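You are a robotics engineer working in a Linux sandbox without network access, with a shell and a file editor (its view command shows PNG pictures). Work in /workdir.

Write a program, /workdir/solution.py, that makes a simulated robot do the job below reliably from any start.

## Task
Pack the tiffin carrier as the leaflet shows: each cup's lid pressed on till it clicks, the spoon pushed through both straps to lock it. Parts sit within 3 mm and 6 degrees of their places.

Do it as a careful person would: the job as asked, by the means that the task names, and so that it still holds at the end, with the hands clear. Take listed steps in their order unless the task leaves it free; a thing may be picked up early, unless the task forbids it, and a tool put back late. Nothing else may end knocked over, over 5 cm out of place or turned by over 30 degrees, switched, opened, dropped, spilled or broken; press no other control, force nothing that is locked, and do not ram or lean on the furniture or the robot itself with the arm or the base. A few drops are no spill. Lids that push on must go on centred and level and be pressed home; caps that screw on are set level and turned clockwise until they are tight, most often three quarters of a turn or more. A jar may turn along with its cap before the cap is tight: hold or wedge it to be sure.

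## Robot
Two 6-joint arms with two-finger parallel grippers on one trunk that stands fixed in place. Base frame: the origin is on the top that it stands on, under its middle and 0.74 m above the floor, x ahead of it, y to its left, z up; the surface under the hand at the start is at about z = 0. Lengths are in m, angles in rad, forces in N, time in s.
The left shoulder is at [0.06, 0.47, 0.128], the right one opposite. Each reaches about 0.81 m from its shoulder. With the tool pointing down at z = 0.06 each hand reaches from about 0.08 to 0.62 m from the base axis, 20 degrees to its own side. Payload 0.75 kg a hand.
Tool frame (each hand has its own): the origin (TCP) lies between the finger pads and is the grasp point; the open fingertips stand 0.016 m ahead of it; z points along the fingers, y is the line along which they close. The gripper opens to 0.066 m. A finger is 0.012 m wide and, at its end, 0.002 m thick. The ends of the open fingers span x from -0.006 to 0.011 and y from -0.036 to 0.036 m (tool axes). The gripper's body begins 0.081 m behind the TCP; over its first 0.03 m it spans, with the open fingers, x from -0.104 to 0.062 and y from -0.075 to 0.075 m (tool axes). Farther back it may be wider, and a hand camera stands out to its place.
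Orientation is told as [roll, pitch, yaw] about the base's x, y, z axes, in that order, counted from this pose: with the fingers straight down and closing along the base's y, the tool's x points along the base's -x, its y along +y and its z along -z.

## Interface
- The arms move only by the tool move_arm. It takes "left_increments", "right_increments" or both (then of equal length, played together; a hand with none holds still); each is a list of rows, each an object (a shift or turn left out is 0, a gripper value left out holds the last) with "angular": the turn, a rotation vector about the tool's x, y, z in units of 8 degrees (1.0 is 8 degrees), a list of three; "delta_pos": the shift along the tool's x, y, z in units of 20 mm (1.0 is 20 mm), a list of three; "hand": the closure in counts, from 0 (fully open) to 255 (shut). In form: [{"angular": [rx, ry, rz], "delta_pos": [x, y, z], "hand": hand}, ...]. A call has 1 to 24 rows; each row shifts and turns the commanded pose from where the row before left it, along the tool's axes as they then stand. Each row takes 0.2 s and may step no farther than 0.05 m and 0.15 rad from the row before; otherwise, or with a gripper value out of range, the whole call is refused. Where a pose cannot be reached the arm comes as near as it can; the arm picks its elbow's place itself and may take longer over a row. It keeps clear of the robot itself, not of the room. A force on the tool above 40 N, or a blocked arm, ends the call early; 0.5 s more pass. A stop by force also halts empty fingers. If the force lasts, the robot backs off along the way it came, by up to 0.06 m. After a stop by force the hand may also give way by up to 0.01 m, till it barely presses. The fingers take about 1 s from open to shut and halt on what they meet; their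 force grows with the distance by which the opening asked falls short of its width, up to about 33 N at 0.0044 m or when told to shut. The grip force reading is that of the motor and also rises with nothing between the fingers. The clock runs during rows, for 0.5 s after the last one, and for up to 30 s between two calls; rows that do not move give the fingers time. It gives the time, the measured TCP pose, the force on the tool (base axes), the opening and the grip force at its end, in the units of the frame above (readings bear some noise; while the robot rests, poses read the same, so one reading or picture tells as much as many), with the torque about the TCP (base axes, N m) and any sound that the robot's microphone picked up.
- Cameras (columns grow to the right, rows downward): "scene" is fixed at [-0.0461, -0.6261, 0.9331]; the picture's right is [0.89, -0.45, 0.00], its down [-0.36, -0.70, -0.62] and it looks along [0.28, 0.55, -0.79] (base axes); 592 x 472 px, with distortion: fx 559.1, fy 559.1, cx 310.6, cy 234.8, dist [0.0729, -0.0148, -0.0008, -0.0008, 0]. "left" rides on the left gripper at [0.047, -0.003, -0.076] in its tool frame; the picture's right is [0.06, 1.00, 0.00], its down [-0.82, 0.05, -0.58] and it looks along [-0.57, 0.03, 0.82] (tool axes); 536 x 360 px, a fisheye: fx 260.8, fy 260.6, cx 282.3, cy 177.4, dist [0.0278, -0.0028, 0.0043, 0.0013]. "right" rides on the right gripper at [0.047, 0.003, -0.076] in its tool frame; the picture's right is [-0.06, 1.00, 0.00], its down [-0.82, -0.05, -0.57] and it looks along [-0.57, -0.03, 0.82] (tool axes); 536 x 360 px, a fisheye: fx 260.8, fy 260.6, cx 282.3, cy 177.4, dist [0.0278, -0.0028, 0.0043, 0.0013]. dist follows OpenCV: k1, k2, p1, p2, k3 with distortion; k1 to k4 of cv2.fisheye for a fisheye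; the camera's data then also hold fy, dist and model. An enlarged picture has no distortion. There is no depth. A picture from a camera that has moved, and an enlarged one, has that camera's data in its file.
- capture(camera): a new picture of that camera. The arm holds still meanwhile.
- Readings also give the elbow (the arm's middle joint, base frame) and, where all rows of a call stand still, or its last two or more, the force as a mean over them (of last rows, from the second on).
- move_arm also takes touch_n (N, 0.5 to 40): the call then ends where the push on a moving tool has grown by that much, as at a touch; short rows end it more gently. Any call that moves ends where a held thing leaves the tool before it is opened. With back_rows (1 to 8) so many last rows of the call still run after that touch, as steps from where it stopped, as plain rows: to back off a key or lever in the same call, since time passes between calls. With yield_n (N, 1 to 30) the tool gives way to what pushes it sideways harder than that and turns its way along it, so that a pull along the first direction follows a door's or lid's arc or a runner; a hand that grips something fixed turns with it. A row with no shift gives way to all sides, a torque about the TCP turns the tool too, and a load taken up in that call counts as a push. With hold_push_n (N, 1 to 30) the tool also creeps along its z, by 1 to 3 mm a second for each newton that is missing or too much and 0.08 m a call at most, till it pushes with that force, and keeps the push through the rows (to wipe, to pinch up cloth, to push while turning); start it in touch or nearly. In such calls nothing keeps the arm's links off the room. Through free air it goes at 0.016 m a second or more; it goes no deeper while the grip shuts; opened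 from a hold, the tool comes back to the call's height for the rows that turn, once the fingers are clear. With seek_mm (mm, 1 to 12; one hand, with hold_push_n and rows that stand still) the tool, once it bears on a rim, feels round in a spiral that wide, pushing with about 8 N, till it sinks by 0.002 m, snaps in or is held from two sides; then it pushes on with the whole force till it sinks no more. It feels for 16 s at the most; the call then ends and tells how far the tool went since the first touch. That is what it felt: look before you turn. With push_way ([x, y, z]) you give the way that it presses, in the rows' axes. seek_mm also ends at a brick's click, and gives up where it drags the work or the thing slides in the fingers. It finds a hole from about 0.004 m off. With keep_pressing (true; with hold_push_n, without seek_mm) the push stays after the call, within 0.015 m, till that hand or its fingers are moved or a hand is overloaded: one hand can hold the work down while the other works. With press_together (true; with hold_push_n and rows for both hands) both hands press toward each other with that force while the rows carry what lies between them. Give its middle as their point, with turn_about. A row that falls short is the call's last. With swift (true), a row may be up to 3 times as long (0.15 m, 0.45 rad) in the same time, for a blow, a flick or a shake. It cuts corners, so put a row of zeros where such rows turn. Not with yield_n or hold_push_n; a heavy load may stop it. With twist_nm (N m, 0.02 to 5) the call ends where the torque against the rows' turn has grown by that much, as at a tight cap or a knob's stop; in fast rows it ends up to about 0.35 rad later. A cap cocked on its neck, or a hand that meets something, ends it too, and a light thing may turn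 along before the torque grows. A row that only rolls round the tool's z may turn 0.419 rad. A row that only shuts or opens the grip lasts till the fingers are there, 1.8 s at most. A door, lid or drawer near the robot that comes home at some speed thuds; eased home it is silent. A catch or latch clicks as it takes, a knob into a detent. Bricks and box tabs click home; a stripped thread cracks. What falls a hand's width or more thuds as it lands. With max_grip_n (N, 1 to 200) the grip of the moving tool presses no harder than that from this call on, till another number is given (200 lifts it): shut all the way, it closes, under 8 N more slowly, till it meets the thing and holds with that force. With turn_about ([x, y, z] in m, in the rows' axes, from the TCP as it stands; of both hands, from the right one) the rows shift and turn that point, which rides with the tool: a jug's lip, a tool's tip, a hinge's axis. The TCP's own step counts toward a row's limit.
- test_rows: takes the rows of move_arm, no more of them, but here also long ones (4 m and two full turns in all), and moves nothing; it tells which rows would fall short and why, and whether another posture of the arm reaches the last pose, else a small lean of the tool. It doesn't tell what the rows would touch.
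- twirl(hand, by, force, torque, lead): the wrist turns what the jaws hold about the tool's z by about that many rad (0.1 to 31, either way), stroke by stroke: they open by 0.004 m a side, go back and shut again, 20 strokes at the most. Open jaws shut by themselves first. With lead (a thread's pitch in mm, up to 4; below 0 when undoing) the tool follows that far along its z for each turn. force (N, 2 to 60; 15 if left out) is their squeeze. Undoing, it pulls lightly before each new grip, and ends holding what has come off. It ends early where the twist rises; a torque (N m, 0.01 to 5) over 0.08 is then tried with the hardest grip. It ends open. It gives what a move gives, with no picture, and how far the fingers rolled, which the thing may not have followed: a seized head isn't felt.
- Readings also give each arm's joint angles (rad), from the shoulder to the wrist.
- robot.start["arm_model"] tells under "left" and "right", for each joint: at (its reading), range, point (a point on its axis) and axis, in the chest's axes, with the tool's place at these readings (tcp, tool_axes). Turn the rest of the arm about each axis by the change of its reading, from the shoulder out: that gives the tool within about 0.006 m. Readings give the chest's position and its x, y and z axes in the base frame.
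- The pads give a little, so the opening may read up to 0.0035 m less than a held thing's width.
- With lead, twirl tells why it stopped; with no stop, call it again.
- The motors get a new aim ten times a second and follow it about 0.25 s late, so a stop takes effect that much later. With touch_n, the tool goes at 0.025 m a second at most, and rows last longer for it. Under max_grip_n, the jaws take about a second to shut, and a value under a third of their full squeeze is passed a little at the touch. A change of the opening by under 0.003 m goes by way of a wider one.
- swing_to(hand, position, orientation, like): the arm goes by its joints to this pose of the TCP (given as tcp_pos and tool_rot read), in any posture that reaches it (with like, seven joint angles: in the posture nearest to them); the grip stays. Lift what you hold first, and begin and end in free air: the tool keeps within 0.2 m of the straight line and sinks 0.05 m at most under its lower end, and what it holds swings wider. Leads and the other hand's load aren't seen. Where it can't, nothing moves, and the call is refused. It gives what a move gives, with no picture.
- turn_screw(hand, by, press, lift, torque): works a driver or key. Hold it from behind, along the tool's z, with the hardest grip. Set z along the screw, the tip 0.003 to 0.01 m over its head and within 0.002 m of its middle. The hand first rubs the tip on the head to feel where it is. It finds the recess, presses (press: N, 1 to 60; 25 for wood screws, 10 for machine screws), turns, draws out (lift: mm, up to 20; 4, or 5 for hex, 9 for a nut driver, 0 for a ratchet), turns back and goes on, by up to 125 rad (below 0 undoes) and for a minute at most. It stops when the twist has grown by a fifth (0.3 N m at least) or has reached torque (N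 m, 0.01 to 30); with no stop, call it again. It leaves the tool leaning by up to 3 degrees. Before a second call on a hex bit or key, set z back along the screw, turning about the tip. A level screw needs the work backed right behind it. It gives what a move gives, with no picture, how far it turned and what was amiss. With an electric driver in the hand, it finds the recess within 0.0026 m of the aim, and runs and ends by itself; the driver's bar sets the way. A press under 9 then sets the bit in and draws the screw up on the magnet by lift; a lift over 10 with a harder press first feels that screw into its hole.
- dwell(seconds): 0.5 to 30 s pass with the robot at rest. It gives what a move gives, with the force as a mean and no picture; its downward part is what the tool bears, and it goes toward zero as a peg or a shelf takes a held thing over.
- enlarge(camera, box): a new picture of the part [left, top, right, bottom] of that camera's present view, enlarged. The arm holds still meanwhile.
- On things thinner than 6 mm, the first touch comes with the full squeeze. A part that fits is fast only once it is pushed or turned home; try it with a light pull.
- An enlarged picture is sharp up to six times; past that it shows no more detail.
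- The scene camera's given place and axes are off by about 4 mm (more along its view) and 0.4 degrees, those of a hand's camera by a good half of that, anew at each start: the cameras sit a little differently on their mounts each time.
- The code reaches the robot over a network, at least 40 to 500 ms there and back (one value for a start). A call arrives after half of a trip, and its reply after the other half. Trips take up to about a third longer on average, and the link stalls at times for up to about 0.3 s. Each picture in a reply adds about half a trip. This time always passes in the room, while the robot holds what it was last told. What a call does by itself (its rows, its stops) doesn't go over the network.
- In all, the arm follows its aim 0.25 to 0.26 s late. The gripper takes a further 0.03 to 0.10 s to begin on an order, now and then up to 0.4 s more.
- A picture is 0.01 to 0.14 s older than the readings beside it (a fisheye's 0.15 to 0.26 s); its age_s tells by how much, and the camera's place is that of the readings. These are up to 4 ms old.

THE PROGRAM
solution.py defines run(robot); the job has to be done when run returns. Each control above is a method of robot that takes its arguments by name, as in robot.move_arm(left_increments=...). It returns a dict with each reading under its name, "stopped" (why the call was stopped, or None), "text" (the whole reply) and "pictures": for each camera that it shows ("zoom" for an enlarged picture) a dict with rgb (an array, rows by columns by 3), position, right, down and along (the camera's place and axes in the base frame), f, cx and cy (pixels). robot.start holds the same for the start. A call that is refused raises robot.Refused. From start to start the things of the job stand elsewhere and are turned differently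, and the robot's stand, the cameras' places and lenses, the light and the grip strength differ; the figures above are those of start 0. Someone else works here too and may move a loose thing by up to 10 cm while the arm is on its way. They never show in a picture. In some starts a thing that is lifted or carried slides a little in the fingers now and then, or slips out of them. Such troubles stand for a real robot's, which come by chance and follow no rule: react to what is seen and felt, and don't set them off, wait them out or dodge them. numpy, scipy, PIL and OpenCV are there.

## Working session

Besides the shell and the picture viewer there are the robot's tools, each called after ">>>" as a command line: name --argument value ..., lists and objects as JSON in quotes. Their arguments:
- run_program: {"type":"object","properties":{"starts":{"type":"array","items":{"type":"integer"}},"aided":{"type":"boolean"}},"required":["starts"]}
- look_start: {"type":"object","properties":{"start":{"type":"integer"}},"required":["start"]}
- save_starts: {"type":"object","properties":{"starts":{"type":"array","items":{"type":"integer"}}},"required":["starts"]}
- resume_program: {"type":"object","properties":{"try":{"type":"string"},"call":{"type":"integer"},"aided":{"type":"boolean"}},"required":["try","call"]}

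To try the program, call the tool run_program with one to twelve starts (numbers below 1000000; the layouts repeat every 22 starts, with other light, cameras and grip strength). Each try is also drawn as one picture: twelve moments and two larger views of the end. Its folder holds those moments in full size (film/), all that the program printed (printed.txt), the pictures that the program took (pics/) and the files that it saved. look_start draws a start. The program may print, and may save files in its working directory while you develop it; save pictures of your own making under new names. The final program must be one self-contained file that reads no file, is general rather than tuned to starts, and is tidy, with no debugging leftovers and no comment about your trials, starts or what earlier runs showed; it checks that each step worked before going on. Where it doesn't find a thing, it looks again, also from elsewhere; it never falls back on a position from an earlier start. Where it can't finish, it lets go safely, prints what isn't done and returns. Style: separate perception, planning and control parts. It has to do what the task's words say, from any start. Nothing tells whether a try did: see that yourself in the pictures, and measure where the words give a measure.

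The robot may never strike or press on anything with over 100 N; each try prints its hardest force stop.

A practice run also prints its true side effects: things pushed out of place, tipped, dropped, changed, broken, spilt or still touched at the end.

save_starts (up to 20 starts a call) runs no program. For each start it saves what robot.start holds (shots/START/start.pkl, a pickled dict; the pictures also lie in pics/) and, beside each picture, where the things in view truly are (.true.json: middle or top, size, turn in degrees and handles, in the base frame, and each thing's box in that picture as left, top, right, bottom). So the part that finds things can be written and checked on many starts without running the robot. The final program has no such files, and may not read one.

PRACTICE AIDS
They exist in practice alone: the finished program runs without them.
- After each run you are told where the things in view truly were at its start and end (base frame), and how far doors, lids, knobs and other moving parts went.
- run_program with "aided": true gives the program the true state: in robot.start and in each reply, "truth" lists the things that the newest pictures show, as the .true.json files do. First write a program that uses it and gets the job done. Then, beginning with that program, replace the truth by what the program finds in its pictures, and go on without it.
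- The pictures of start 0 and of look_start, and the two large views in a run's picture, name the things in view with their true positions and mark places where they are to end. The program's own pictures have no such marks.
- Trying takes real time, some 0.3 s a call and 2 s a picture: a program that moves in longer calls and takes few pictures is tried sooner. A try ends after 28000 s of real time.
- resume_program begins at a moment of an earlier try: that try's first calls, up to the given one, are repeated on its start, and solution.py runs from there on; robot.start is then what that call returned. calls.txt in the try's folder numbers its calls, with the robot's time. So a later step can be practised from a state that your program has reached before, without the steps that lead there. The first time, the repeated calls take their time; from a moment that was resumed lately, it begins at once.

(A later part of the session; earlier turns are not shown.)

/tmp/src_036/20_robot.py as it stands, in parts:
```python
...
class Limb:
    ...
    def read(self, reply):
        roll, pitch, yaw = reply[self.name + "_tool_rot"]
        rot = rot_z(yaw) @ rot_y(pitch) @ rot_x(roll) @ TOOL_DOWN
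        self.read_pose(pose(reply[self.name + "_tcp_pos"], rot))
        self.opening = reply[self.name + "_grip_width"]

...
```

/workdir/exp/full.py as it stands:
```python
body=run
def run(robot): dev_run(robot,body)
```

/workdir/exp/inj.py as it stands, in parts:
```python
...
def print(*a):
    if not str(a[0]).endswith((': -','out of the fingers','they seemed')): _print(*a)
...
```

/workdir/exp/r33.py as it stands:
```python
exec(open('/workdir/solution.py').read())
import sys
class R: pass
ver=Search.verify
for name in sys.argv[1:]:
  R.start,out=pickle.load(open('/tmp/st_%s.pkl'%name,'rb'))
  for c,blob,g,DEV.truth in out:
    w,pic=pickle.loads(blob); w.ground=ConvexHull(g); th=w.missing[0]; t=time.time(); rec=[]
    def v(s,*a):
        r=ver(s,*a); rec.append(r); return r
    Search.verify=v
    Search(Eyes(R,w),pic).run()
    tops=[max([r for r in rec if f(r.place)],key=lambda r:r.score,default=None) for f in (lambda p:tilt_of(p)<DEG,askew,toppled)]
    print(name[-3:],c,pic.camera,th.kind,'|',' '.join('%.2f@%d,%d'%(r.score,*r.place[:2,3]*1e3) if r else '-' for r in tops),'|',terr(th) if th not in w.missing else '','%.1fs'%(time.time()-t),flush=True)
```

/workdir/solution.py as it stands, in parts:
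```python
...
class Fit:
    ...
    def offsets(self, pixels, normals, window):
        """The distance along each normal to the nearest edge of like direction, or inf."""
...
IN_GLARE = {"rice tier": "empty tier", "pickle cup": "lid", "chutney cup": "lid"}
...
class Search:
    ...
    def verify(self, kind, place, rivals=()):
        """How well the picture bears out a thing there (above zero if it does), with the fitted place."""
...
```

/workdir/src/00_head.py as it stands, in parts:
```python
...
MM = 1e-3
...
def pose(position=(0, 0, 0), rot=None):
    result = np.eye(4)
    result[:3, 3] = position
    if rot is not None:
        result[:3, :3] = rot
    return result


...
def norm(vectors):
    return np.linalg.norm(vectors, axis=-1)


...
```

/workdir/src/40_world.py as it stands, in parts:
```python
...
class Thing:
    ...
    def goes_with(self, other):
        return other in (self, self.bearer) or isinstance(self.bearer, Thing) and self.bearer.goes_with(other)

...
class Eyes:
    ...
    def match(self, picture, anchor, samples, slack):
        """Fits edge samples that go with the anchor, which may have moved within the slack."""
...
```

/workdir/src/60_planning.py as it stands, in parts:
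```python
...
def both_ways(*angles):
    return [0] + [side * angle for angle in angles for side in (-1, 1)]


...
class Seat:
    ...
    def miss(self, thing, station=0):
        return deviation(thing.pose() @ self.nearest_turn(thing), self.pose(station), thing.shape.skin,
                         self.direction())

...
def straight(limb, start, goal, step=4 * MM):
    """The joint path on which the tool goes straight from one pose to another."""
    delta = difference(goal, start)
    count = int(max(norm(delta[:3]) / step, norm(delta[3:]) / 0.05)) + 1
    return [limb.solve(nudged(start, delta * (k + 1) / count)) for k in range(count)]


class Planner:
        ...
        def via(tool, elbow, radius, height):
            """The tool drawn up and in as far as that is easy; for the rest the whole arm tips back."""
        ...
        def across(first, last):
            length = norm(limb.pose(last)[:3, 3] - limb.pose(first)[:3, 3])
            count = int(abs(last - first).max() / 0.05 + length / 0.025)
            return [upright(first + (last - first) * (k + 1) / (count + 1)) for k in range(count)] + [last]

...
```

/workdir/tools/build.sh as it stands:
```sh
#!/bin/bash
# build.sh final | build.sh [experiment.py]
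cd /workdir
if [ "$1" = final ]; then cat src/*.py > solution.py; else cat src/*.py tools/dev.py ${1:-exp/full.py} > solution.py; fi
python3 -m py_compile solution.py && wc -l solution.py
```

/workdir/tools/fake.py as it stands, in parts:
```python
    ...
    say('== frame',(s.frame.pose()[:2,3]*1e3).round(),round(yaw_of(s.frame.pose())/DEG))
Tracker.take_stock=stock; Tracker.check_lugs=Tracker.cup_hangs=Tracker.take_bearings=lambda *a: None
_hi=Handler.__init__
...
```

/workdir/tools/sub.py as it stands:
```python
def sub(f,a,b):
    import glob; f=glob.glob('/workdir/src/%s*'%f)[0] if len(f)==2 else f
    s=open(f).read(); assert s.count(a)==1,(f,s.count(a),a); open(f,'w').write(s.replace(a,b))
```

```bash
cd /workdir && grep -n 'SETBACK\|INJECT\|== plan' runs/036_start199/dev.txt | cut -c1-150 | tail -22; grep -n -B12 -A6 'turned in the' runs/036_start200/dev.txt | cut -c1-170 | head -40
```

```text
677:523   707 == plan empty tier at [639. 404.] by left cost 1.2/0.8 w 3 lean -12 cpu 0
758:577   773 == plan chutney cup at [240. 122.] by left cost 0.9/0.0 w 3 lean 0 cpu 0
811:618   824 == plan chutney cup at [524.  15.] by left cost 5.8/2.6 w 3 lean 24 cpu 0
829:635   852 ** SETBACK there is no free way for the arm
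832:638   871 ** SETBACK there is no free way for the arm
835:641   890 ** SETBACK there is no free way for the arm
838:644   908 ** SETBACK there is no free way for the arm
841:647   931 ** SETBACK there is no free way for the arm
861:669   975 == plan chutney cup at [140.   1.] by left cost 1.5/0.8 w 3 lean -12 cpu 0
923:711  1025 == plan chutney cup at [ 442. -167.] by right cost 5.2/0.0 w 3 lean 0 RELAY [220.  -0.] cpu 2
962:751  1082 == plan chutney cup at [221.   0.] by left cost 2.2/0.0 w 3 lean 0 cpu 1
1028:792  1140 == plan lid at [ 325. -295.] by right cost 4.9/1.9 w 12 lean -28 cpu 1
1100:839  1206 == plan lid at [ 146. -226.] by left cost 4.1/2.5 w 12 lean -38 cpu 1
1177:887  1275 == plan lid at [ 217. -370.] by right cost 4.8/2.5 w 12 lean 38 cpu 1
1290:959  1359 == plan cover at [173. 321.] by left cost 1.9/1.0 w 8 lean 15 cpu 0
1344:1003  1419 == plan spoon at [ 508. -248.] by right cost 5.5/0.0 w 13 lean -0 RELAY [220.  -0.] cpu 3
1361:1022  1463 ## INJECTED spoon carry 22 31 [305.7 -60.1 249.2]
1363:1023  1465 ** SETBACK -
1365:1024  1465 ** SETBACK it has slipped out of the fingers
1366:1025  1465 == plan spoon at [407. -65.] by right cost 6.4/1.0 w 13 lean -15 RELAY [220.  -0.] cpu 3
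1397:1056  1507 == plan spoon at [221.   1.] by left cost 1.8/0.0 w 13 lean 1 cpu 0
1498:1136  1588 == plan spoon at [379. 101.] by left cost 2.1/2.0 w 32 lean -1 cpu 0
689-488   830    see pickle cup False n 95 116 q l17/l31/s20/s23 sur 48 1 [0. 0. 0.] [0. 0. 0.] err [9.5 6.2 0.3] tilt 0.0/0
690-488   830    see lid True n 31 82 q l100/s73/s74 sur 1 1 [ 0.  0. -0.] [-0.  -0.  -0.1] err [ 43.9 -40.3  -0.7] tilt 0.4/0
691-488   830    see empty tier True n 460 732 q l58/l58/s67/s67 sur 0 0 [0. 0. 0.] [ 0. -0. -0.] err [-0.7 -5.2  0.1] yaw 0.5 tilt 0.4/0
692-488   830   AT lid True [-5.6  2.5 40.2] [-0.1  0.3 -0. ] 
693-489   835   mv l [399 172 142] miss [-3.5 -3.6  2.2] dq [-8.8 -9.2  5.6 -5.8 -6.4 -4.1] F [-2.0, -1.3, -1.3]
694-491   835    see lid True n 113 52 q l35/l68/s46/s81 sur 43 21 [ 0.4  4.2 -0.4] [10.2 -0.8 -0.4] err [ 0.  -3.7 -1.7] tilt 9.6/20
695-491   835    see frame True n 574 1462 q l41/l61/s66/s69 sur 14 12 [0.5 1.6 0. ] [ 0.  -0.   0.5] err [ 0.5 -2.9 -0.3] yaw 0.7 tilt 0.1/0
696-491   835    see lid True n 210 121 q l68/l71/s72/s73 sur 2 0 [-0.1  0.  -0. ] [-0. -0.  0.] err [-0.7 -4.3 -0.5] tilt 0.6/0
697-491   835    see pickle cup True n 79 88 q l20/l41/s30/s54 sur 28 65 [3.  4.9 0. ] [0.1 0.  0.1] err [12.6 12.   0.4] tilt 0.0/0
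698-491   835    see lid True n 41 82 q l100/s75/s74 sur 2 1 [-0.2 -0.2 -0. ] [-0.  -0.  -0.2] err [ 43.4 -39.6  -0.7] tilt 0.5/0
699-491   835    see empty tier True n 435 625 q l64/l64/s78/s76 sur 0 0 [-0.  0.  0.] [ 0. -0. -0.] err [-0.4 -5.6  0.2] yaw 0.9 tilt 0.5/0
700-491   835   AT lid True [-10.6   7.6  19. ] [-0.2 -9.5  0. ] 
701:491   835 ** SETBACK it has turned in the fingers
702-492   839   mv l [399 172 165] miss [ 1.   0.7 -0.1] dq [ 3.1  2.  -2.9 -1.1  1.9  1.7] F [-6.5, 6.6, -6.3]
703-493   840   grip 0.0 -> 12.4 32.7
704-494   844   mv l [396 177 268] miss [ 0.7  0.8 -1.1] dq [ 2.9 -4.4 11.1 -2.2 -8.3  2.2] F [3.2, -4.1, 1.3]
705-496   844    see lid True n 112 38 q l68/l88/s100/s100 sur 19 3 [-0.3  1.1  2. ] [7.7 0.3 0.1] err [ 0.5 -4.7  0.4] tilt 17.2/19
706-497   847   mv l [389 185 284] miss [ 0.1  0.3 -0. ] dq [-0.2 -0.9  2.   2.1 -0.9 -4. ] F [3.9, -3.2, 2.0]
707-498   847    see lid True n 133 q l72/l84 sur 7 [-0.   0.   0.6] [ 1.9 -0.6  1.4] err [ 0.3 -5.1  0.3] tilt 17.7/19
```

```bash
cd /workdir && cat exp/n1.py exp/n2.py; ls /tmp/noway*
```

```text
# why a route fails: python3 exp/n1.py /tmp/noway17_0.pkl
import sys,pickle
src=open('/workdir/solution.py').read()
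src=src.replace("""> 0.6:
                continue
            spare = 0""","""> 0.6:
                print(option,'limit/jump',first.round(2).tolist(),last.round(2).tolist(),abs(np.diff(path, axis=0)).max(0).round(2).tolist())
                continue
            print(option,[round(1e3*min(gap(j) for j in leg)) for leg in legs],[int(np.argmin([gap(j) for j in leg])) for leg in legs],[len(l) for l in legs],np.round(needs,3).tolist(),limb.pose(first)[:3,3]*1e3,limb.pose(last)[:3,3]*1e3)
            spare = 0""")
exec(src)
d=pickle.load(open(sys.argv[1],'rb')); w=World(d['start'])
for h,(j,o) in d['joints'].items(): w.limbs[h].joints=j; w.limbs[h].opening=o
for h,e in d.get("errors",{}).items(): w.limbs[h].correct(e)
L=w.limbs[d['limb']]
for k,T,held in d['things']:
    t=next(m for m in w.missing if m.kind==k); w.find(t,T,spread(1,1,1,1))
    if held: w.hand_over(t,L)
w.ground=ConvexHull(d['ground']); P=Planner(w)
print(L.joints.round(2).tolist(), L.solve(d['goal']).round(2).tolist())
try: P.route(L,d['goal'],d['lowest']); print('ok')
except Setback as e: print(e)
exec(open('/workdir/tools/replay.py').read())
import io,contextlib
name=sys.argv[1]; load(name); R=Replay(name)
_route=Planner.route
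def route(s,limb,goal,lowest):
    try: return _route(s,limb,goal,lowest)
    except Setback:
        w=s.world
        pickle.dump(dict(start=R.start,things=[(t.kind,t.pose(),t.goes_with(limb)) for t in w.things],joints={h:(l.joints,l.opening) for h,l in w.limbs.items()},errors={h:l.errors for h,l in w.limbs.items()},limb=limb.name,goal=goal,lowest=lowest,ground=w.ground.points),open(f'/tmp/noway_{name}.pkl','wb'))
        raise Halt()
Planner.route=route
try: run(R)
except Halt: pass
/tmp/noway11_0.pkl
/tmp/noway11_3.pkl
/tmp/noway13_0.pkl
/tmp/noway13_3.pkl
/tmp/noway14_0.pkl
/tmp/noway17_0.pkl
/tmp/noway17_3.pkl
/tmp/noway1_0.pkl
/tmp/noway26_0.pkl
/tmp/noway26_3.pkl
/tmp/noway6_0.pkl
/tmp/noway_025_start133.pkl
/tmp/noway_028_start99.pkl
/tmp/noway_032_start177.pkl
```

```bash
cd /workdir && export OMP_NUM_THREADS=1 OPENBLAS_NUM_THREADS=1; grep -c "search_carrier\|fallen_poses" solution.py; python3 exp/n1.py /tmp/noway_032_start177.pkl | cut -c1-170 | head -24; sed -n 660,692p runs/036_start200/dev.txt | cut -c1-160
```

```text
4
[-0.66, 0.8, 0.6, -0.29, 1.38, -2.5] [-1.0, 0.34, 1.16, 0.24, 1.32, 2.44]
[0.85, 1, 0.1] limit/jump [-0.66, 0.61, 0.85, -0.29, 1.32, -2.5] [-1.0, 0.34, 1.16, 0.24, 1.32, 2.44] [0.01, 0.12, 0.23, 0.02, 0.12, 0.06]
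[0.85, 1, 0.15] limit/jump [-0.66, 0.61, 0.85, -0.29, 1.32, -2.5] [-1.0, 0.34, 1.16, 0.24, 1.32, 2.44] [0.01, 0.12, 0.23, 0.02, 0.12, 0.06]
[0.85, 1, 0.2] limit/jump [-0.66, 0.6, 0.85, -0.29, 1.32, -2.5] [-1.0, 0.34, 1.16, 0.24, 1.32, 2.44] [0.01, 0.11, 0.21, 0.02, 0.11, 0.06]
[0.85, 1, 0.25] limit/jump [-0.66, 0.52, 0.85, -0.29, 1.32, -2.5] [-1.0, 0.34, 1.08, 0.24, 1.39, 2.46] [0.01, 0.1, 0.19, 0.02, 0.11, 0.06]
[0.85, 1, 0.28] limit/jump [-0.66, 0.47, 0.85, -0.29, 1.32, -2.5] [-1.0, 0.37, 0.94, 0.23, 1.5, 2.49] [0.01, 0.11, 0.23, 0.02, 0.12, 0.06]
[0.85, 1, 0.31] limit/jump [-0.66, 0.42, 0.85, -0.29, 1.32, -2.5] [-1.0, 0.35, 0.85, 0.23, 1.61, 2.52] [0.01, 0.1, 0.19, 0.03, 0.15, 0.06]
[0.85, 1, 0.34] limit/jump [-0.66, 0.37, 0.85, -0.29, 1.32, -2.5] [-1.0, 0.29, 0.85, 0.23, 1.63, 2.54] [0.01, 0.18, 0.35, 0.03, 0.27, 0.06]
[0.85, 0.5, 0.1] limit/jump [-0.64, 0.26, 1.5, -0.33, 1.04, -2.37] [-1.01, 0.26, 1.27, 0.24, 1.29, 2.42] [0.01, 0.08, 0.15, 0.02, 0.09, 0.06]
[0.85, 0.5, 0.15] limit/jump [-0.64, 0.26, 1.5, -0.33, 1.04, -2.37] [-1.01, 0.26, 1.27, 0.24, 1.29, 2.42] [0.01, 0.08, 0.15, 0.02, 0.09, 0.06]
[0.85, 0.5, 0.2] limit/jump [-0.64, 0.24, 1.41, -0.31, 1.15, -2.41] [-1.01, 0.26, 1.27, 0.24, 1.29, 2.42] [0.01, 0.09, 0.18, 0.02, 0.1, 0.06]
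[0.85, 0.5, 0.25] limit/jump [-0.64, 0.24, 1.24, -0.3, 1.31, -2.45] [-1.01, 0.27, 1.2, 0.24, 1.35, 2.44] [0.01, 0.11, 0.21, 0.02, 0.11, 0.06]
[0.85, 0.5, 0.28] limit/jump [-0.64, 0.26, 1.11, -0.29, 1.41, -2.48] [-1.01, 0.28, 1.07, 0.24, 1.46, 2.47] [0.01, 0.1, 0.19, 0.02, 0.1, 0.06]
[0.85, 0.5, 0.31] limit/jump [-0.64, 0.29, 0.96, -0.29, 1.53, -2.51] [-1.01, 0.32, 0.91, 0.23, 1.58, 2.5] [0.01, 0.08, 0.15, 0.03, 0.09, 0.06]
[0.85, 0.5, 0.34] limit/jump [-0.64, 0.28, 0.85, -0.29, 1.64, -2.55] [-1.01, 0.27, 0.85, 0.24, 1.68, 2.54] [0.01, 0.1, 0.2, 0.03, 0.11, 0.06]
[0.85, 0.4, 0.1] [0, 0, 12] [3, 56, 0] [15, 97, 8] [0.02, 0.008] [354.4 199.2 164.2] [308.4 156.5 229.3]
[0.85, 0.4, 0.15] [0, 0, 12] [3, 56, 0] [15, 97, 8] [0.02, 0.008] [354.4 199.2 164.2] [308.4 156.5 229.3]
[0.85, 0.4, 0.2] [0, 0, 12] [3, 60, 0] [16, 97, 8] [0.02, 0.008] [354.4 199.2 200. ] [308.4 156.5 229.3]
[0.85, 0.4, 0.25] [0, 12, 12] [3, 55, 8] [16, 99, 9] [0.02, 0.008] [354.4 199.2 250. ] [308.4 156.5 250. ]
[0.85, 0.4, 0.28] [0, 30, 12] [4, 0, 8] [17, 100, 9] [0.02, 0.008] [354.4 199.2 280. ] [308.4 156.5 280. ]
[0.85, 0.4, 0.31] limit/jump [-0.61, -0.08, 1.45, -0.3, 1.42, -2.46] [-1.04, -0.06, 1.42, 0.25, 1.46, 2.44] [0.01, 0.07, 0.09, 0.02, 0.03, 0.06]
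[0.85, 0.4, 0.34] limit/jump [-0.61, -0.06, 1.32, -0.3, 1.53, -2.48] [-1.04, -0.03, 1.28, 0.24, 1.57, 2.47] [0.01, 0.07, 0.14, 0.03, 0.08, 0.07]
[0.85, 0.28, 0.1] [0, 30, 12] [3, 0, 7] [23, 94, 16] [0.02, 0.008] [266.1 280.4 164.2] [233.9 250.5 229.3]
[0.85, 0.28, 0.15] [0, 30, 12] [3, 0, 7] [23, 94, 16] [0.02, 0.008] [266.1 280.4 164.2] [233.9 250.5 229.3]
476   816   AT lid True [-5.2  2.8 39.5] [0.3 0.1 0. ] 
477   820   mv l [391 164 140] miss [-0.6 -0.8  0.5] dq [-2.1 -1.2  0.  -0.3 -0.7 -0.8] F [0.0, -0.7, -1.7]
479   820    see lid True n 114 52 q l86/l87/s87/s87 sur 0 0 [ 0. -0.  0.] [-0.  0.  0.] err [-0.4 -4.6 -0.2] tilt 0.2/2
479   820    see frame True n 589 1424 q l70/l70/s77/s77 sur 0 0 [ 0.  0. -0.] [ 0.  0. -0.] err [ 0.1 -4.7 -0.3] yaw 0.2 tilt 0.1/0
479   820    see lid True n 181 121 q l70/l69/s80/s78 sur 1 0 [ 0.  0. -0.] [ 0.  -0.   0.1] err [-0.  -4.9 -0.5] tilt 0.6/0
479   820    see pickle cup True n 95 68 q l63/l66/s61/s63 sur 1 1 [-0.1 -0.1  0. ] [-0.   0.   0.3] err [ 0.4 -4.1  0.3] tilt 0.1/0
479   820    see lid True n 51 82 q l96/l98/s77/s77 sur 1 1 [ 0.1  0.  -0. ] [-0.  0.  0.] err [ -5.1 -55.4 -18.6] tilt 0.4/2
479   820    see empty tier True n 486 616 q l68/l69/s78/s77 sur 0 0 [-0.  0. -0.] [ 0. -0.  0.] err [-0.7 -5.4  0.1] yaw 0.6 tilt 0.4/0
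479   820   AT lid True [-4.9  2.5 17.6] [0.  0.2 0. ] 
480   823   mv l [394 168 132] miss [-0.4 -0.1  0.7] dq [-0.9 -0.2 -1.6  0.3  3.1  0.5] F [-6.6, 7.8, -4.5]
482   823    see lid True n 114 50 q l85/l85/s92/s92 sur 0 0 [-0.  0. -0.] [0.1 0.  0. ] err [ 0.4 -4.6  0. ] tilt 0.2/2
482   823    see frame True n 632 1419 q l70/l70/s77/s76 sur 0 0 [-0. -0. -0.] [-0.  0. -0.] err [ 0.1 -4.7 -0.3] yaw 0.2 tilt 0.1/0
482   823    see lid True n 210 121 q l70/l72/s80/s77 sur 1 0 [-0.  0.  0.] [-0.  -0.   0.1] err [-0.1 -4.9 -0.5] tilt 0.6/0
482   823    see pickle cup True n 103 64 q l67/l65/s51/s72 sur 1 157 [4.2 5.  0. ] [0.  0.  0.1] err [4.6 1.  0.3] tilt 0.0/0
482   823    see lid True n 51 82 q l98/l98/s77/s76 sur 1 1 [ 0. -0. -0.] [-0.  0. -0.] err [ 43.9 -40.4  -0.7] tilt 0.4/0
482   823    see empty tier True n 461 574 q l68/l68/s80/s80 sur 0 0 [-0. -0.  0.] [-0.  0.  0.] err [-0.7 -5.3  0.1] yaw 0.6 tilt 0.4/0
482   823   AT lid True [-5.9  3.8  8.7] [ 0.1 -0.1 -0. ] 
483   826   mv l [396 169 139] miss [-0.1 -0.7 -0.6] dq [-0.3  2.7 -2.7 -2.   0.8 -6.4] F [9.7, -10.3, 2.4]
485   826    see lid True n 114 52 q l79/l82/s88/s88 sur 1 0 [-0. -0.  0.] [-0. -0.  0.] err [-0.5 -4.8  0.6] tilt 0.2/2
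485   826    see frame True n 647 1452 q l60/l64/s75/s75 sur 1 0 [-0.1 -0.   0. ] [-0.  0. -0.] err [-0.  -4.7 -0.3] yaw 0.3 tilt 0.1/0
485   826    see lid True n 211 121 q l67/l69/s81/s79 sur 1 0 [-0. -0.  0.] [-0.  -0.   0.1] err [-0.1 -4.9 -0.5] tilt 0.6/0
485   826    see pickle cup True n 108 83 q l32/l56/s36/s81 sur 110 167 [5.9 6.2 0. ] [-0.   0.   0.1] err [10.5  7.1  0.3] tilt 0.0/0
485   826    see lid True n 48 82 q l98/l98/s76/s76 sur 1 1 [-0. -0. -0.] [-0.  -0.  -0.1] err [ 43.8 -40.4  -0.7] tilt 0.4/0
485   826    see empty tier True n 467 593 q l63/l64/s78/s78 sur 0 0 [-0. -0.  0.] [0. 0. 0.] err [-0.8 -5.4  0.1] yaw 0.6 tilt 0.4/0
485   826   AT lid True [-11.5   7.1  16.3] [-0.1  0.2 -0. ] 
486   830   mv l [401 175 163] miss [-0.2 -0.3  0. ] dq [-0.2 -1.6  2.  -1.3 -2.7 -0.5] F [-0.4, 0.4, -2.2]
488   830    see lid True n 114 54 q l77/l77/s93/s96 sur 0 1 [ 0.  -0.1  0. ] [-0.1 -0.1  0. ] err [-0.4 -5.   0.6] tilt 0.3/2
488   830    see frame True n 549 1534 q l59/l58/l64/l58/l58/s71/s73 sur 1 0 [0.  0.1 0. ] [-0. -0. -0.] err [ 0.  -4.6 -0.3] yaw 0.2 tilt 0.1/0
488   830    see lid True n 190 121 q l72/l70/s69/s73 sur 1 0 [0.  0.1 0. ] [-0.  -0.   0.1] err [-0.  -4.7 -0.5] tilt 0.6/0
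488   830    see pickle cup False n 95 116 q l17/l31/s20/s23 sur 48 1 [0. 0. 0.] [0. 0. 0.] err [9.5 6.2 0.3] tilt 0.0/0
488   830    see lid True n 31 82 q l100/s73/s74 sur 1 1 [ 0.  0. -0.] [-0.  -0.  -0.1] err [ 43.9 -40.3  -0.7] tilt 0.4/0
488   830    see empty tier True n 460 732 q l58/l58/s67/s67 sur 0 0 [0. 0. 0.] [ 0. -0. -0.] err [-0.7 -5.2  0.1] yaw 0.5 tilt 0.4/0
488   830   AT lid True [-5.6  2.5 40.2] [-0.1  0.3 -0. ] 
```

```bash
cd /workdir && cat > exp/r34.py <<'E'
import glob,re,numpy as np
V=lambda s:np.array([float(x) for x in s.split()])
pat=re.compile(r'^ *(\d+) +\d+ +see ([a-z ]+) True n [\d ]+ q (\S+) sur (\d+) (\d+) \[([^\]]+)\] \[([^\]]+)\] err \[([^\]]+)\]')
for f in sorted(glob.glob('runs/03[2-9]*/dev.txt')+glob.glob('runs/04*/dev.txt')):
    fe=None
    for l in open(f):
        m=pat.match(l)
        if not m: continue
        c,kind,q,s1,s2,sh,ro,err=m.groups(); s1,s2=int(s1),int(s2)
        if kind=='frame':
            if np.linalg.norm(V(sh))<1.5: fe=V(err)
        if fe is None: continue
        if min(s1,s2)<8 and max(s1,s2)>25:
            a=V(err)-fe; b=a-V(sh)
            if np.linalg.norm(b)<30 and max(np.linalg.norm(a),np.linalg.norm(b))>2.2: print(f[5:-8],c,kind,q,s1,s2,'before %.1f after %.1f'%(np.linalg.norm(b),np.linalg.norm(a)),'WORSE' if np.linalg.norm(a)>np.linalg.norm(b)+1 else 'better' if np.linalg.norm(a)<np.linalg.norm(b)-1 else '')
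E
python3 exp/r34.py > /tmp/o1; wc -l /tmp/o1; grep 'WORSE\|better' /tmp/o1 | head -50
```

```text
47 /tmp/o1
032_start183 841 frame l47/l58/l78/s80/s82 62 0 before 0.5 after 2.5 WORSE
032_start184 965 frame l52/l55/l54/l54/l53/s46/s76 0 26 before 2.8 after 0.6 better
032_start186 111 rice tier l64/l77/s77/s77 55 2 before 1.8 after 4.8 WORSE
032_start186 187 empty tier l66/l75/s84/s87 31 2 before 6.0 after 2.9 better
032_start186 187 frame l53/l57/l69/s79/s83 26 1 before 0.6 after 2.6 WORSE
032_start187 504 pickle cup l66/s46/s74 1 78 before 0.3 after 4.6 WORSE
035_start189 895 cover l52/l61/s63/s70 38 7 before 4.3 after 3.3 better
035_start190 731 chutney cup l58/s52/s88 0 98 before 4.6 after 1.4 better
035_start190 743 chutney cup l74/s50/s89 7 77 before 3.8 after 1.5 better
035_start190 752 chutney cup l82/s71/s90 0 94 before 1.6 after 3.1 WORSE
035_start190 755 chutney cup l73/s52/s91 5 59 before 3.1 after 1.5 better
035_start192 631 chutney cup l64/s51/s68 0 128 before 0.7 after 6.2 WORSE
035_start192 634 chutney cup l63/s24/s71 3 69 before 6.1 after 0.9 better
035_start194 469 frame l57/l57/l60/l57/l56/s42/s68 0 84 before 5.3 after 0.8 better
035_start194 469 lid l12/s26/s60 3 41 before 7.1 after 2.7 better
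035_start194 469 lid l16/s31/s87 2 70 before 7.5 after 2.0 better
035_start196 823 cover l59/l62/l58/s57/s66 1 43 before 2.2 after 0.8 better
035_start197 170 frame l53/l58/l66/s73/s73 65 0 before 2.8 after 0.5 better
035_start197 387 pickle cup l70/l76/s31/s82 2 60 before 0.9 after 4.2 WORSE
036_start200 58 rice tier l63/l80/s73/s80 28 7 before 3.3 after 2.3 better
036_start200 115 empty tier l77/l82/s87/s87 48 1 before 2.9 after 1.6 better
036_start200 128 frame l48/l49/l66/s76/s74 26 1 before 1.3 after 2.6 WORSE
036_start200 458 pickle cup l59/l63/s56/s82 3 139 before 0.8 after 6.7 WORSE
036_start200 470 pickle cup l66/l65/s61/s75 1 162 before 0.9 after 7.3 WORSE
036_start200 482 pickle cup l67/l65/s51/s72 1 157 before 1.0 after 7.3 WORSE
036_start200 1108 spoon l72/l86/s80/s84 40 5 before 2.9 after 1.5 better
036_start201 69 rice tier l93/l81/s71/s75 2 28 before 3.4 after 2.2 better
036_start203 197 empty tier l72/l84/s81/s81 27 1 before 5.0 after 2.2 better
036_start205 599 pickle cup l75/l77/s65/s82 2 79 before 2.0 after 7.6 WORSE
036_start205 690 pickle cup l44/s53/s86 1 158 before 2.1 after 6.7 WORSE
036_start205 693 pickle cup l45/s31/s66 4 82 before 6.6 after 2.0 better
036_start205 702 pickle cup l72/l68/s53/s86 0 181 before 2.2 after 7.1 WORSE
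036_start205 869 frame l44/l49/l63/s70/s70 28 0 before 0.6 after 2.6 WORSE
036_start208 74 rice tier l83/l91/s69/s78 27 7 before 3.0 after 4.1 WORSE
036_start208 172 frame l23/l52/l66/s71/s73 32 1 before 1.1 after 2.2 WORSE
036_start208 536 empty tier l80/l92/s73/s81 33 4 before 3.7 after 1.6 better
```

```bash
cd /workdir && cat > exp/r35.py <<'E'
import glob,re,numpy as np
V=lambda s:np.array([float(x) for x in s.split()])
pat=re.compile(r'^ *(\d+) +\d+ +see ([a-z ]+) True n ([\d ]+) q (\S+) sur ([\d ]+) \[([^\]]+)\] \[([^\]]+)\] err \[([^\]]+)\]')
for f in sorted(glob.glob('runs/03[2-9]*/dev.txt')+glob.glob('runs/04*/dev.txt')):
    fe=None; L=open(f).read().split('\n')
    for i,l in enumerate(L):
        m=pat.match(l)
        if not m: continue
        c,kind,n,q,s,sh,ro,err=m.groups()
        if kind=='frame': fe=V(err); fc=c
        if fe is None or 'cup' not in kind or fc!=c: continue
        a=V(err)-fe; b=a-V(sh)
        if np.linalg.norm(V(sh))>2 and np.linalg.norm(b)<30:
            at=next((x for x in L[i:i+6] if ' AT ' in x),'')
            print(f[5:-8],c,'n',n,q,s,'| %.1f -> %.1f'%(np.linalg.norm(b),np.linalg.norm(a)),'WORSE' if np.linalg.norm(a)>np.linalg.norm(b)+1 else '',at[12:48])
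E
python3 exp/r35.py
```

```text
032_start177 506 n 56 r82 3 | 0.9 -> 2.2 WORSE AT lid True [-1.5  1.   0.9] [-0.3 -
032_start179 663 n 73 l45/l71 32 | 0.6 -> 2.4 WORSE AT lid True [2.  1.3 0.8] [-0.  -0.4
032_start184 569 n 28 61 l100/l100/s83/s85 1 2 | 3.0 -> 0.5  AT chutney cup False [ -0.7  -0.4 11
032_start184 626 n 69 l58/l65 50 | 1.8 -> 4.6 WORSE AT lid True [-0.9  3.5  0.5] [-0.2 -
032_start187 504 n 68 72 l66/s46/s74 1 78 | 0.3 -> 4.6 WORSE AT lid True [-6.5 -4.3  7.3] [0.1 0.
032_start187 507 n 117 93 l36/l69/s29/s78 48 41 | 4.5 -> 0.1  AT lid True [-0.6  0.8 15.3] [0.1 0.
035_start189 825 n 78 s59/s76 177 | 1.1 -> 6.4 WORSE AT lid True [-7.   2.8  7.4] [-0.1  
035_start189 828 n 61 90 l37/l43/s46/s74 78 83 | 6.1 -> 0.8  AT lid True [ 0.6  0.3 15.8] [0.3 0.
035_start189 837 n 77 s55/s78 146 | 1.3 -> 6.0 WORSE AT lid True [-6.8  2.8  7.4] [-0.2  
035_start189 840 n 55 92 l27/l45/s41/s77 120 73 | 5.0 -> 1.3  AT lid True [ 1.2  0.8 17.2] [-0.   
035_start190 728 n 68 s78/s94 171 | 1.6 -> 4.6 WORSE AT lid True [-4.1  4.   8. ] [0.1 0.
035_start190 731 n 46 79 l58/s52/s88 0 98 | 4.6 -> 1.4  AT lid True [-0.3  0.2 16.2] [2.  3.
035_start190 740 n 65 s76/s94 126 | 1.5 -> 3.9 WORSE AT lid True [-4.5  4.1  7.9] [0.4 0.
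035_start190 743 n 43 73 l74/s50/s89 7 77 | 3.8 -> 1.5  AT lid True [ 0.7  0.  16.7] [0.3 0.
035_start190 752 n 50 65 l82/s71/s90 0 94 | 1.6 -> 3.1 WORSE AT lid True [-4.7  4.2  8.5] [0.3 0.
035_start190 755 n 41 72 l73/s52/s91 5 59 | 3.1 -> 1.5  AT lid True [-0.3  0.4 16. ] [0.4 0.
035_start192 631 n 55 88 l64/s51/s68 0 128 | 0.7 -> 6.2 WORSE AT lid True [ 0.7 -6.7  7.1] [0.  0.
035_start192 634 n 41 104 l63/s24/s71 3 69 | 6.1 -> 0.9  AT lid True [-3.9  3.8 18. ] [-0.   
035_start193 940 n 80 l57/l65 28 | 0.8 -> 1.7  AT lid True [-2.1 -2.5  4.9] [-0.2  
035_start194 466 n 86 72 l68/l68/s93/s93 2 5 | 1.7 -> 6.5 WORSE AT lid True [ 5.2 -4.8  7.5] [-0.1  
035_start194 941 n 61 s31/s89 40 | 1.4 -> 2.3  AT lid True [ 2.  -1.5  1. ] [ 0.1 -
035_start197 387 n 80 68 l70/l76/s31/s82 2 60 | 0.9 -> 4.2 WORSE AT lid True [-0.6 -3.5  1.1] [-0.4  
036_start199 507 n 80 r42/r69 70 | 2.3 -> 1.7  AT lid True [-1.7  0.7  0.6] [-0.2 -
036_start199 774 n 28 s96 1 | 1.4 -> 2.0  AT chutney cup True [ 0.3 -0.6 67.4]
036_start200 458 n 101 57 l59/l63/s56/s82 3 139 | 0.8 -> 6.7 WORSE AT lid True [-5.8  3.5  8. ] [0.1 0.
036_start200 461 n 107 77 l28/l64/s36/s73 92 67 | 6.6 -> 1.0  AT lid True [ 0.5 -1.7 17.6] [-0.1  
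036_start200 470 n 98 57 l66/l65/s61/s75 1 162 | 0.9 -> 7.3 WORSE AT lid True [-6.3  3.7  8.7] [-0.1  
036_start200 473 n 114 80 l27/l60/s31/s68 105 82 | 7.2 -> 1.1  AT lid True [ 0.9 -2.1 16.7] [ 0.1 -
036_start200 482 n 103 64 l67/l65/s51/s72 1 157 | 1.0 -> 7.3 WORSE AT lid True [-5.9  3.8  8.7] [ 0.1 -
036_start200 485 n 108 83 l32/l56/s36/s81 110 167 | 7.3 -> 15.8 WORSE AT lid True [-11.5   7.1  16.3] [-0.
036_start200 491 n 79 88 l20/l41/s30/s54 28 65 | 13.5 -> 19.2 WORSE AT lid True [-10.6   7.6  19. ] [-0.
036_start205 592 n 90 82 l58/l80/s43/s83 21 85 | 2.7 -> 7.8 WORSE AT lid True [-5.4  3.4  6.5] [-0.1  
036_start205 595 n 85 91 l36/l48/s25/s67 14 89 | 7.7 -> 1.9  AT lid True [ 0.2 -0.1 17.3] [0.1 0.
036_start205 599 n 90 79 l75/l77/s65/s82 2 79 | 2.0 -> 7.6 WORSE AT lid True [-6.1  3.5  7.2] [0.1 0.
036_start205 602 n 90 91 l43/l56/s34/s69 14 164 | 6.7 -> 15.7 WORSE AT lid True [-12.7   7.7  16. ] [-0.
036_start205 678 n 36 107 l46/l53/s20/s22 21 2 | 15.0 -> 11.7  AT lid True [-37.8  53.2 136.1] [ 0.
036_start205 681 n 105 112 l21/l35/s21/s69 13 190 | 11.5 -> 1.8  AT lid True [ 4.9 -4.7 38.6] [ 0.4 -
036_start205 690 n 62 79 l44/s53/s86 1 158 | 2.1 -> 6.7 WORSE AT lid True [-7.3  4.   8.5] [-0.  -
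036_start205 693 n 42 93 l45/s31/s66 4 82 | 6.6 -> 2.0  AT lid True [-0.2 -1.2 17.4] [-0.1  
036_start205 702 n 74 79 l72/l68/s53/s86 0 181 | 2.2 -> 7.1 WORSE AT lid True [-6.7  3.8  7.8] [-0.  -
036_start205 705 n 91 s32/s67 96 | 7.0 -> 2.2  AT lid True [ 0.1 -1.  16.4] [-0.  0
036_start205 1202 n 73 s55/s90 45 | 2.5 -> 3.6 WORSE  AT lid True [-3.1  1.6  2.2] [-0.3 
```

```bash
cd /workdir && export OMP_NUM_THREADS=1 OPENBLAS_NUM_THREADS=1; cat > /tmp/e.py <<'E'
import sys; sys.path.insert(0,'tools')
from sub import sub
sub('55','''        """The other parts that sit in the frame at about the seat's height."""
        return [part for part in self.world.things
                if part is not self.frame and part.goes_with(self.frame) and not part.goes_with(thing)
''','''        """The other parts in the frame at about the seat's height; a cup right under a lid cannot be made out."""
        covered = seat.then and seat.miss(thing)[1] < 12.5 * MM and seat.base
        return [part for part in self.world.things
                if part not in (self.frame, covered) and part.goes_with(self.frame) and not part.goes_with(thing)
''')
sub('60','''        for swing, *option in itertools.product(both_ways(0.12), (0.85, 0), (1, 0.5, 0.4, 0.28), heights):
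            first, last = via(limb.pose(), *option), via(goal, *option) + swing * np.eye(6)[0]
            legs = [straight(limb, limb.pose(), limb.pose(first), 0.015), across(first, last),
                    straight(limb, limb.pose(last), goal, 0.015)]
''','''        for detour, elbow, radius, height in itertools.product(both_ways(0.12), (0.85, 0), radii, heights):
            top, first = (via(limb.pose(), elbow, reach, height) for reach in (1 if detour else radius, radius))
            last = via(goal, elbow, radius, height) + detour * np.eye(6)[0]
            legs = [straight(limb, limb.pose(), limb.pose(top), 0.015), across(top, first)[:-1] + across(first, last),
                    straight(limb, limb.pose(last), goal, 0.015)]
''')
sub('60','''        heights = 0.1, 0.15, 0.2, 0.25, 0.28, 0.31, 0.34
''','''        radii, heights = (1, 0.5, 0.4, 0.28), (0.1, 0.15, 0.2, 0.25, 0.28, 0.31, 0.34)
''')
E
python3 /tmp/e.py; bash tools/build.sh; sed -i 's/Tracker.check_lugs=Tracker.cup_hangs/Tracker.sight_tip=Tracker.check_lugs=Tracker.cup_hangs/' tools/fake.py; for f in /tmp/noway_0*; do echo $f $(python3 exp/n1.py $f | tail -2 | cut -c1-150); done; timeout 500 python3 tools/fake.py > /tmp/fake.out 2>&1; sort /tmp/fake.out | uniq -c | sort -rn | head; grep -c NOWAY /tmp/fake*.txt | grep -v ':0'
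```

```text
2467 solution.py
/tmp/noway_025_start133.pkl [-0.67, 1.02, 0.52, -0.3, 1.26, -2.43] [-1.05, 0.38, 1.09, 0.32, 1.44, 2.17]
/tmp/noway_028_start99.pkl [-0.77, 0.36, 1.46, -0.53, 1.88, 2.32] [-0.93, 0.85, 0.77, 0.61, 1.26, -1.24]
/tmp/noway_032_start177.pkl [-0.66, 0.8, 0.6, -0.29, 1.38, -2.5] [-1.0, 0.34, 1.16, 0.24, 1.32, 2.44]
Traceback (most recent call last):
  File "/workdir/exp/n1.py", line 21, in <module>
    try: P.route(L,d['goal'],d['lowest']); print('ok')
         ~~~~~~~^^^^^^^^^^^^^^^^^^^^^^^^^
  File "<string>", line 1892, in route
NameError: name 'option' is not defined
Traceback (most recent call last):
  File "/workdir/exp/n1.py", line 21, in <module>
    try: P.route(L,d['goal'],d['lowest']); print('ok')
         ~~~~~~~^^^^^^^^^^^^^^^^^^^^^^^^^
  File "<string>", line 1894, in route
NameError: name 'option' is not defined
Traceback (most recent call last):
  File "/workdir/exp/n1.py", line 21, in <module>
    try: P.route(L,d['goal'],d['lowest']); print('ok')
         ~~~~~~~^^^^^^^^^^^^^^^^^^^^^^^^^
  File "<string>", line 1892, in route
NameError: name 'option' is not defined
```

```bash
cd /workdir && export OMP_NUM_THREADS=1 OPENBLAS_NUM_THREADS=1; sed -i 's/print(option,/print((detour,elbow,radius,height),/g' exp/n1.py; for f in /tmp/noway_0*; do echo $f $(python3 exp/n1.py $f | tail -2 | cut -c1-150); done; wc -l /tmp/fake.out; grep -c "== plan" /tmp/fake*.txt | tr '\n' ' '; grep -l SETBACK /tmp/fake*.txt; cat tools/build.sh; awk 'length>116 {print FILENAME": "FNR": "length}' src/*.py; cat src/00_head.py | sed -n 1,50p
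```

```text
/tmp/noway_025_start133.pkl (-0.12, 0, 0.4, 0.28) [19, 28, 13] [4, 65, 8] [15, 126, 9] [0.016, 0.009] [352. 196.7 280. ] [259. 122.1 279.6] ok
/tmp/noway_028_start99.pkl (-0.12, 0.85, 1, 0.31) [30, 30, 20] [0, 0, 14] [10, 76, 15] [0.02, 0.014] [228.4 178.2 308.7] [430.2 39.7 302.5] ok
/tmp/noway_032_start177.pkl (-0.12, 0.85, 0.4, 0.28) [27, 30, 12] [4, 0, 9] [8, 123, 10] [0.02, 0.008] [354.4 199.2 280. ] [268.9 129.6 279.6] ok
0 /tmp/fake.out
/tmp/fake0.txt:23 /tmp/fake1.txt:23 /tmp/fake10.txt:23 /tmp/fake11.txt:21 /tmp/fake12.txt:18 /tmp/fake13.txt:22 /tmp/fake14.txt:19 /tmp/fake15.txt:19 /tmp/fake16.txt:18 /tmp/fake17.txt:25 /tmp/fake18.txt:25 /tmp/fake19.txt:21 /tmp/fake2.txt:22 /tmp/fake20.txt:20 /tmp/fake21.txt:18 /tmp/fake26.txt:19 /tmp/fake3.txt:18 /tmp/fake5.txt:23 /tmp/fake6.txt:21 /tmp/fake7.txt:24 /tmp/fake8.txt:21 /tmp/fake9.txt:19 #!/bin/bash
# build.sh final | build.sh [experiment.py]
cd /workdir
if [ "$1" = final ]; then cat src/*.py > solution.py; else cat src/*.py tools/dev.py ${1:-exp/full.py} > solution.py; fi
python3 -m py_compile solution.py && wc -l solution.py
src/30_vision.py: 256: 117
src/50_finder.py: 57: 117
src/60_planning.py: 148: 119
src/60_planning.py: 248: 117
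src/60_planning.py: 442: 118
"""Packs a tiffin carrier: three tiers, six lidded cups, the cover and the locking spoon.

Models      shapes of the parts and of the robot, and the arms' kinematics
Perception  fits those shapes to the edges in pictures; one Kalman filter holds the
            poses of the parts and the calibration errors of the arms and cameras
Planning    grasps, set-down spots and collision-free paths
Control     follows joint paths while making up for the joints' friction
Job         the leaflet's steps, each of them checked before the next
"""
import itertools
from collections import namedtuple
from contextlib import suppress
from functools import lru_cache

import cv2
import numpy as np
from scipy.linalg import block_diag
from scipy.spatial import ConvexHull, cKDTree
from scipy.spatial.transform import Rotation

MM = 1e-3
DEG = np.pi / 180
AHEAD, _, UP = np.eye(3)
HANDS = ("left", "right")


class Setback(Exception):
    """A step did not work out this time."""


class Blocked(Setback):
    """An arm has met something."""


class Unfinished(Exception):
    """The job cannot go on."""


# ======================================================================================
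# Models: poses
# ======================================================================================

def rot_x(angle):
    c, s = np.cos(angle), np.sin(angle)
    return np.array([[1, 0, 0], [0, c, -s], [0, s, c]])


def rot_y(angle):
    c, s = np.cos(angle), np.sin(angle)
    return np.array([[c, 0, s], [0, 1, 0], [-s, 0, c]])
```

```bash
cd /workdir && awk 'length>116 {print FILENAME": "FNR": "$0}' src/*.py; cat > /tmp/e.py <<'E'
import sys; sys.path.insert(0,'tools')
from sub import sub
sub('30','''            weights = strengths[met] / (self.tolerance ** 2 + offsets[met] ** 2) / (1 + met.sum() / self.INDEPENDENT)
''','''            weights = strengths[met] / (self.tolerance ** 2 + offsets[met] ** 2)
            weights /= 1 + met.sum() / self.INDEPENDENT
''')
sub('50','''            again = wanted and all(t.kind == IN_GLARE.get(kind) for t in rivals) and self.verify(kind, place, rivals)
''','''            has_room = all(rival.kind == IN_GLARE.get(kind) for rival in rivals)
            again = wanted and has_room and self.verify(kind, place, rivals)
''')
sub('60','''        offsets = [(0, -behind * np.sign(length), up) for behind, up in ((20, 0), (28, 0), (30, 0), (42, 0), (42, 55))]
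''','''        offsets = [(0, -behind * np.sign(length), up)
                   for behind, up in ((20, 0), (28, 0), (30, 0), (42, 0), (42, 55))]
''')
sub('60','''    """The posture drawn up and in until the elbow has that bend; a stretched arm feels forces that are not there."""
''','''    """The posture drawn up and in until the elbow has that bend; a stretched arm misreads forces."""
''')
sub('60','''            legs = [straight(limb, limb.pose(), limb.pose(top), 0.015), across(top, first)[:-1] + across(first, last),
''','''            legs = [straight(limb, limb.pose(), limb.pose(top), 0.015),
                    across(top, first)[:-1] + across(first, last),
''')
E
python3 /tmp/e.py; export OMP_NUM_THREADS=1 OPENBLAS_NUM_THREADS=1; bash tools/build.sh; python3 exp/r33.py 036_start211 | head -3; python3 tools/fake.py 12 16; grep -c "== plan" /tmp/fake12.txt; bash tools/build.sh final; python3 -m pyflakes solution.py 2>&1 | head; grep -n -i "truth\|open(\|pickle\|DEV\b\|debug\|TODO" solution.py
```

```text
src/30_vision.py: 256:             weights = strengths[met] / (self.tolerance ** 2 + offsets[met] ** 2) / (1 + met.sum() / self.INDEPENDENT)
src/50_finder.py: 57:             again = wanted and all(t.kind == IN_GLARE.get(kind) for t in rivals) and self.verify(kind, place, rivals)
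src/60_planning.py: 148:         offsets = [(0, -behind * np.sign(length), up) for behind, up in ((20, 0), (28, 0), (30, 0), (42, 0), (42, 55))]
src/60_planning.py: 248:     """The posture drawn up and in until the elbow has that bend; a stretched arm feels forces that are not there."""
src/60_planning.py: 442:             legs = [straight(limb, limb.pose(), limb.pose(top), 0.015), across(top, first)[:-1] + across(first, last),
2471 solution.py
211 44 left rice tier | 0.00@346,223 0.03@348,223 - |  1.0s
211 45 scene rice tier | -0.15@324,186 0.09@344,218 - | err [-3.  -0.8 -1.3] yaw -20.2 tilt 8.1/9 1.7s
211 49 left rice tier | -0.15@345,215 -0.22@342,215 - |  0.2s
18
2384 solution.py
python3.13: No module named pyflakes
342:    "pickle cup": CUP,
352:ROUND = ("pickle cup", "chutney cup", "lid")
353:KIT = {"frame": 1, "rice tier": 1, "empty tier": 2, "pickle cup": 3, "chutney cup": 3, "lid": 6,
355:WEIGHTS = {"rice tier": 2.0, "empty tier": 1.0, "pickle cup": 0.3, "chutney cup": 0.3, "lid": 0.1,
1103:RIMS = {"frame": [9.3, 5.2], "rice tier": [62], "empty tier": [62], "pickle cup": [32],
1107:IN_GLARE = {"rice tier": "empty tier", "pickle cup": "lid", "chutney cup": "lid"}
1110:FACES = {"rice tier": (45, 55), "empty tier": (45, 55), "pickle cup": (25, 24), "chutney cup": (25, 24),
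1204:        if kind == "pickle cup":
2348:        self.to_do = ["rice tier", "empty tier", *["pickle cup"] * 3, *["lid"] * 3,
Traceback (most recent call last):
  File "/workdir/exp/r33.py", line 14, in <module>
    print(name[-3:],c,pic.camera,th.kind,'|',' '.join('%.2f@%d,%d'%(r.score,*r.place[:2,3]*1e3) if r else '-' for r in tops),'|',terr(th) if th not in w.missing else '','%.1fs'%(time.time()-t),flush=True)
    ~~~~~^^^^^^^^^^^^^^^^^^^^^^^^^^^^^^^^^^^^^^^^^^^^^^^^^^^^^^^^^^^^^^^^^^^^^^^^^^^^^^^^^^^^^^^^^^^^^^^^^^^^^^^^^^^^^^^^^^^^^^^^^^^^^^^^^^^^^^^^^^^^^^^^^^^^^^^^^^^^^^^^^^^^^^^^^^^^^^^^^^^^^^^^^^^^^^^^^^^
BrokenPipeError: [Errno 32] Broken pipe
Exception ignored on flushing sys.stdout:
BrokenPipeError: [Errno 32] Broken pipe
```

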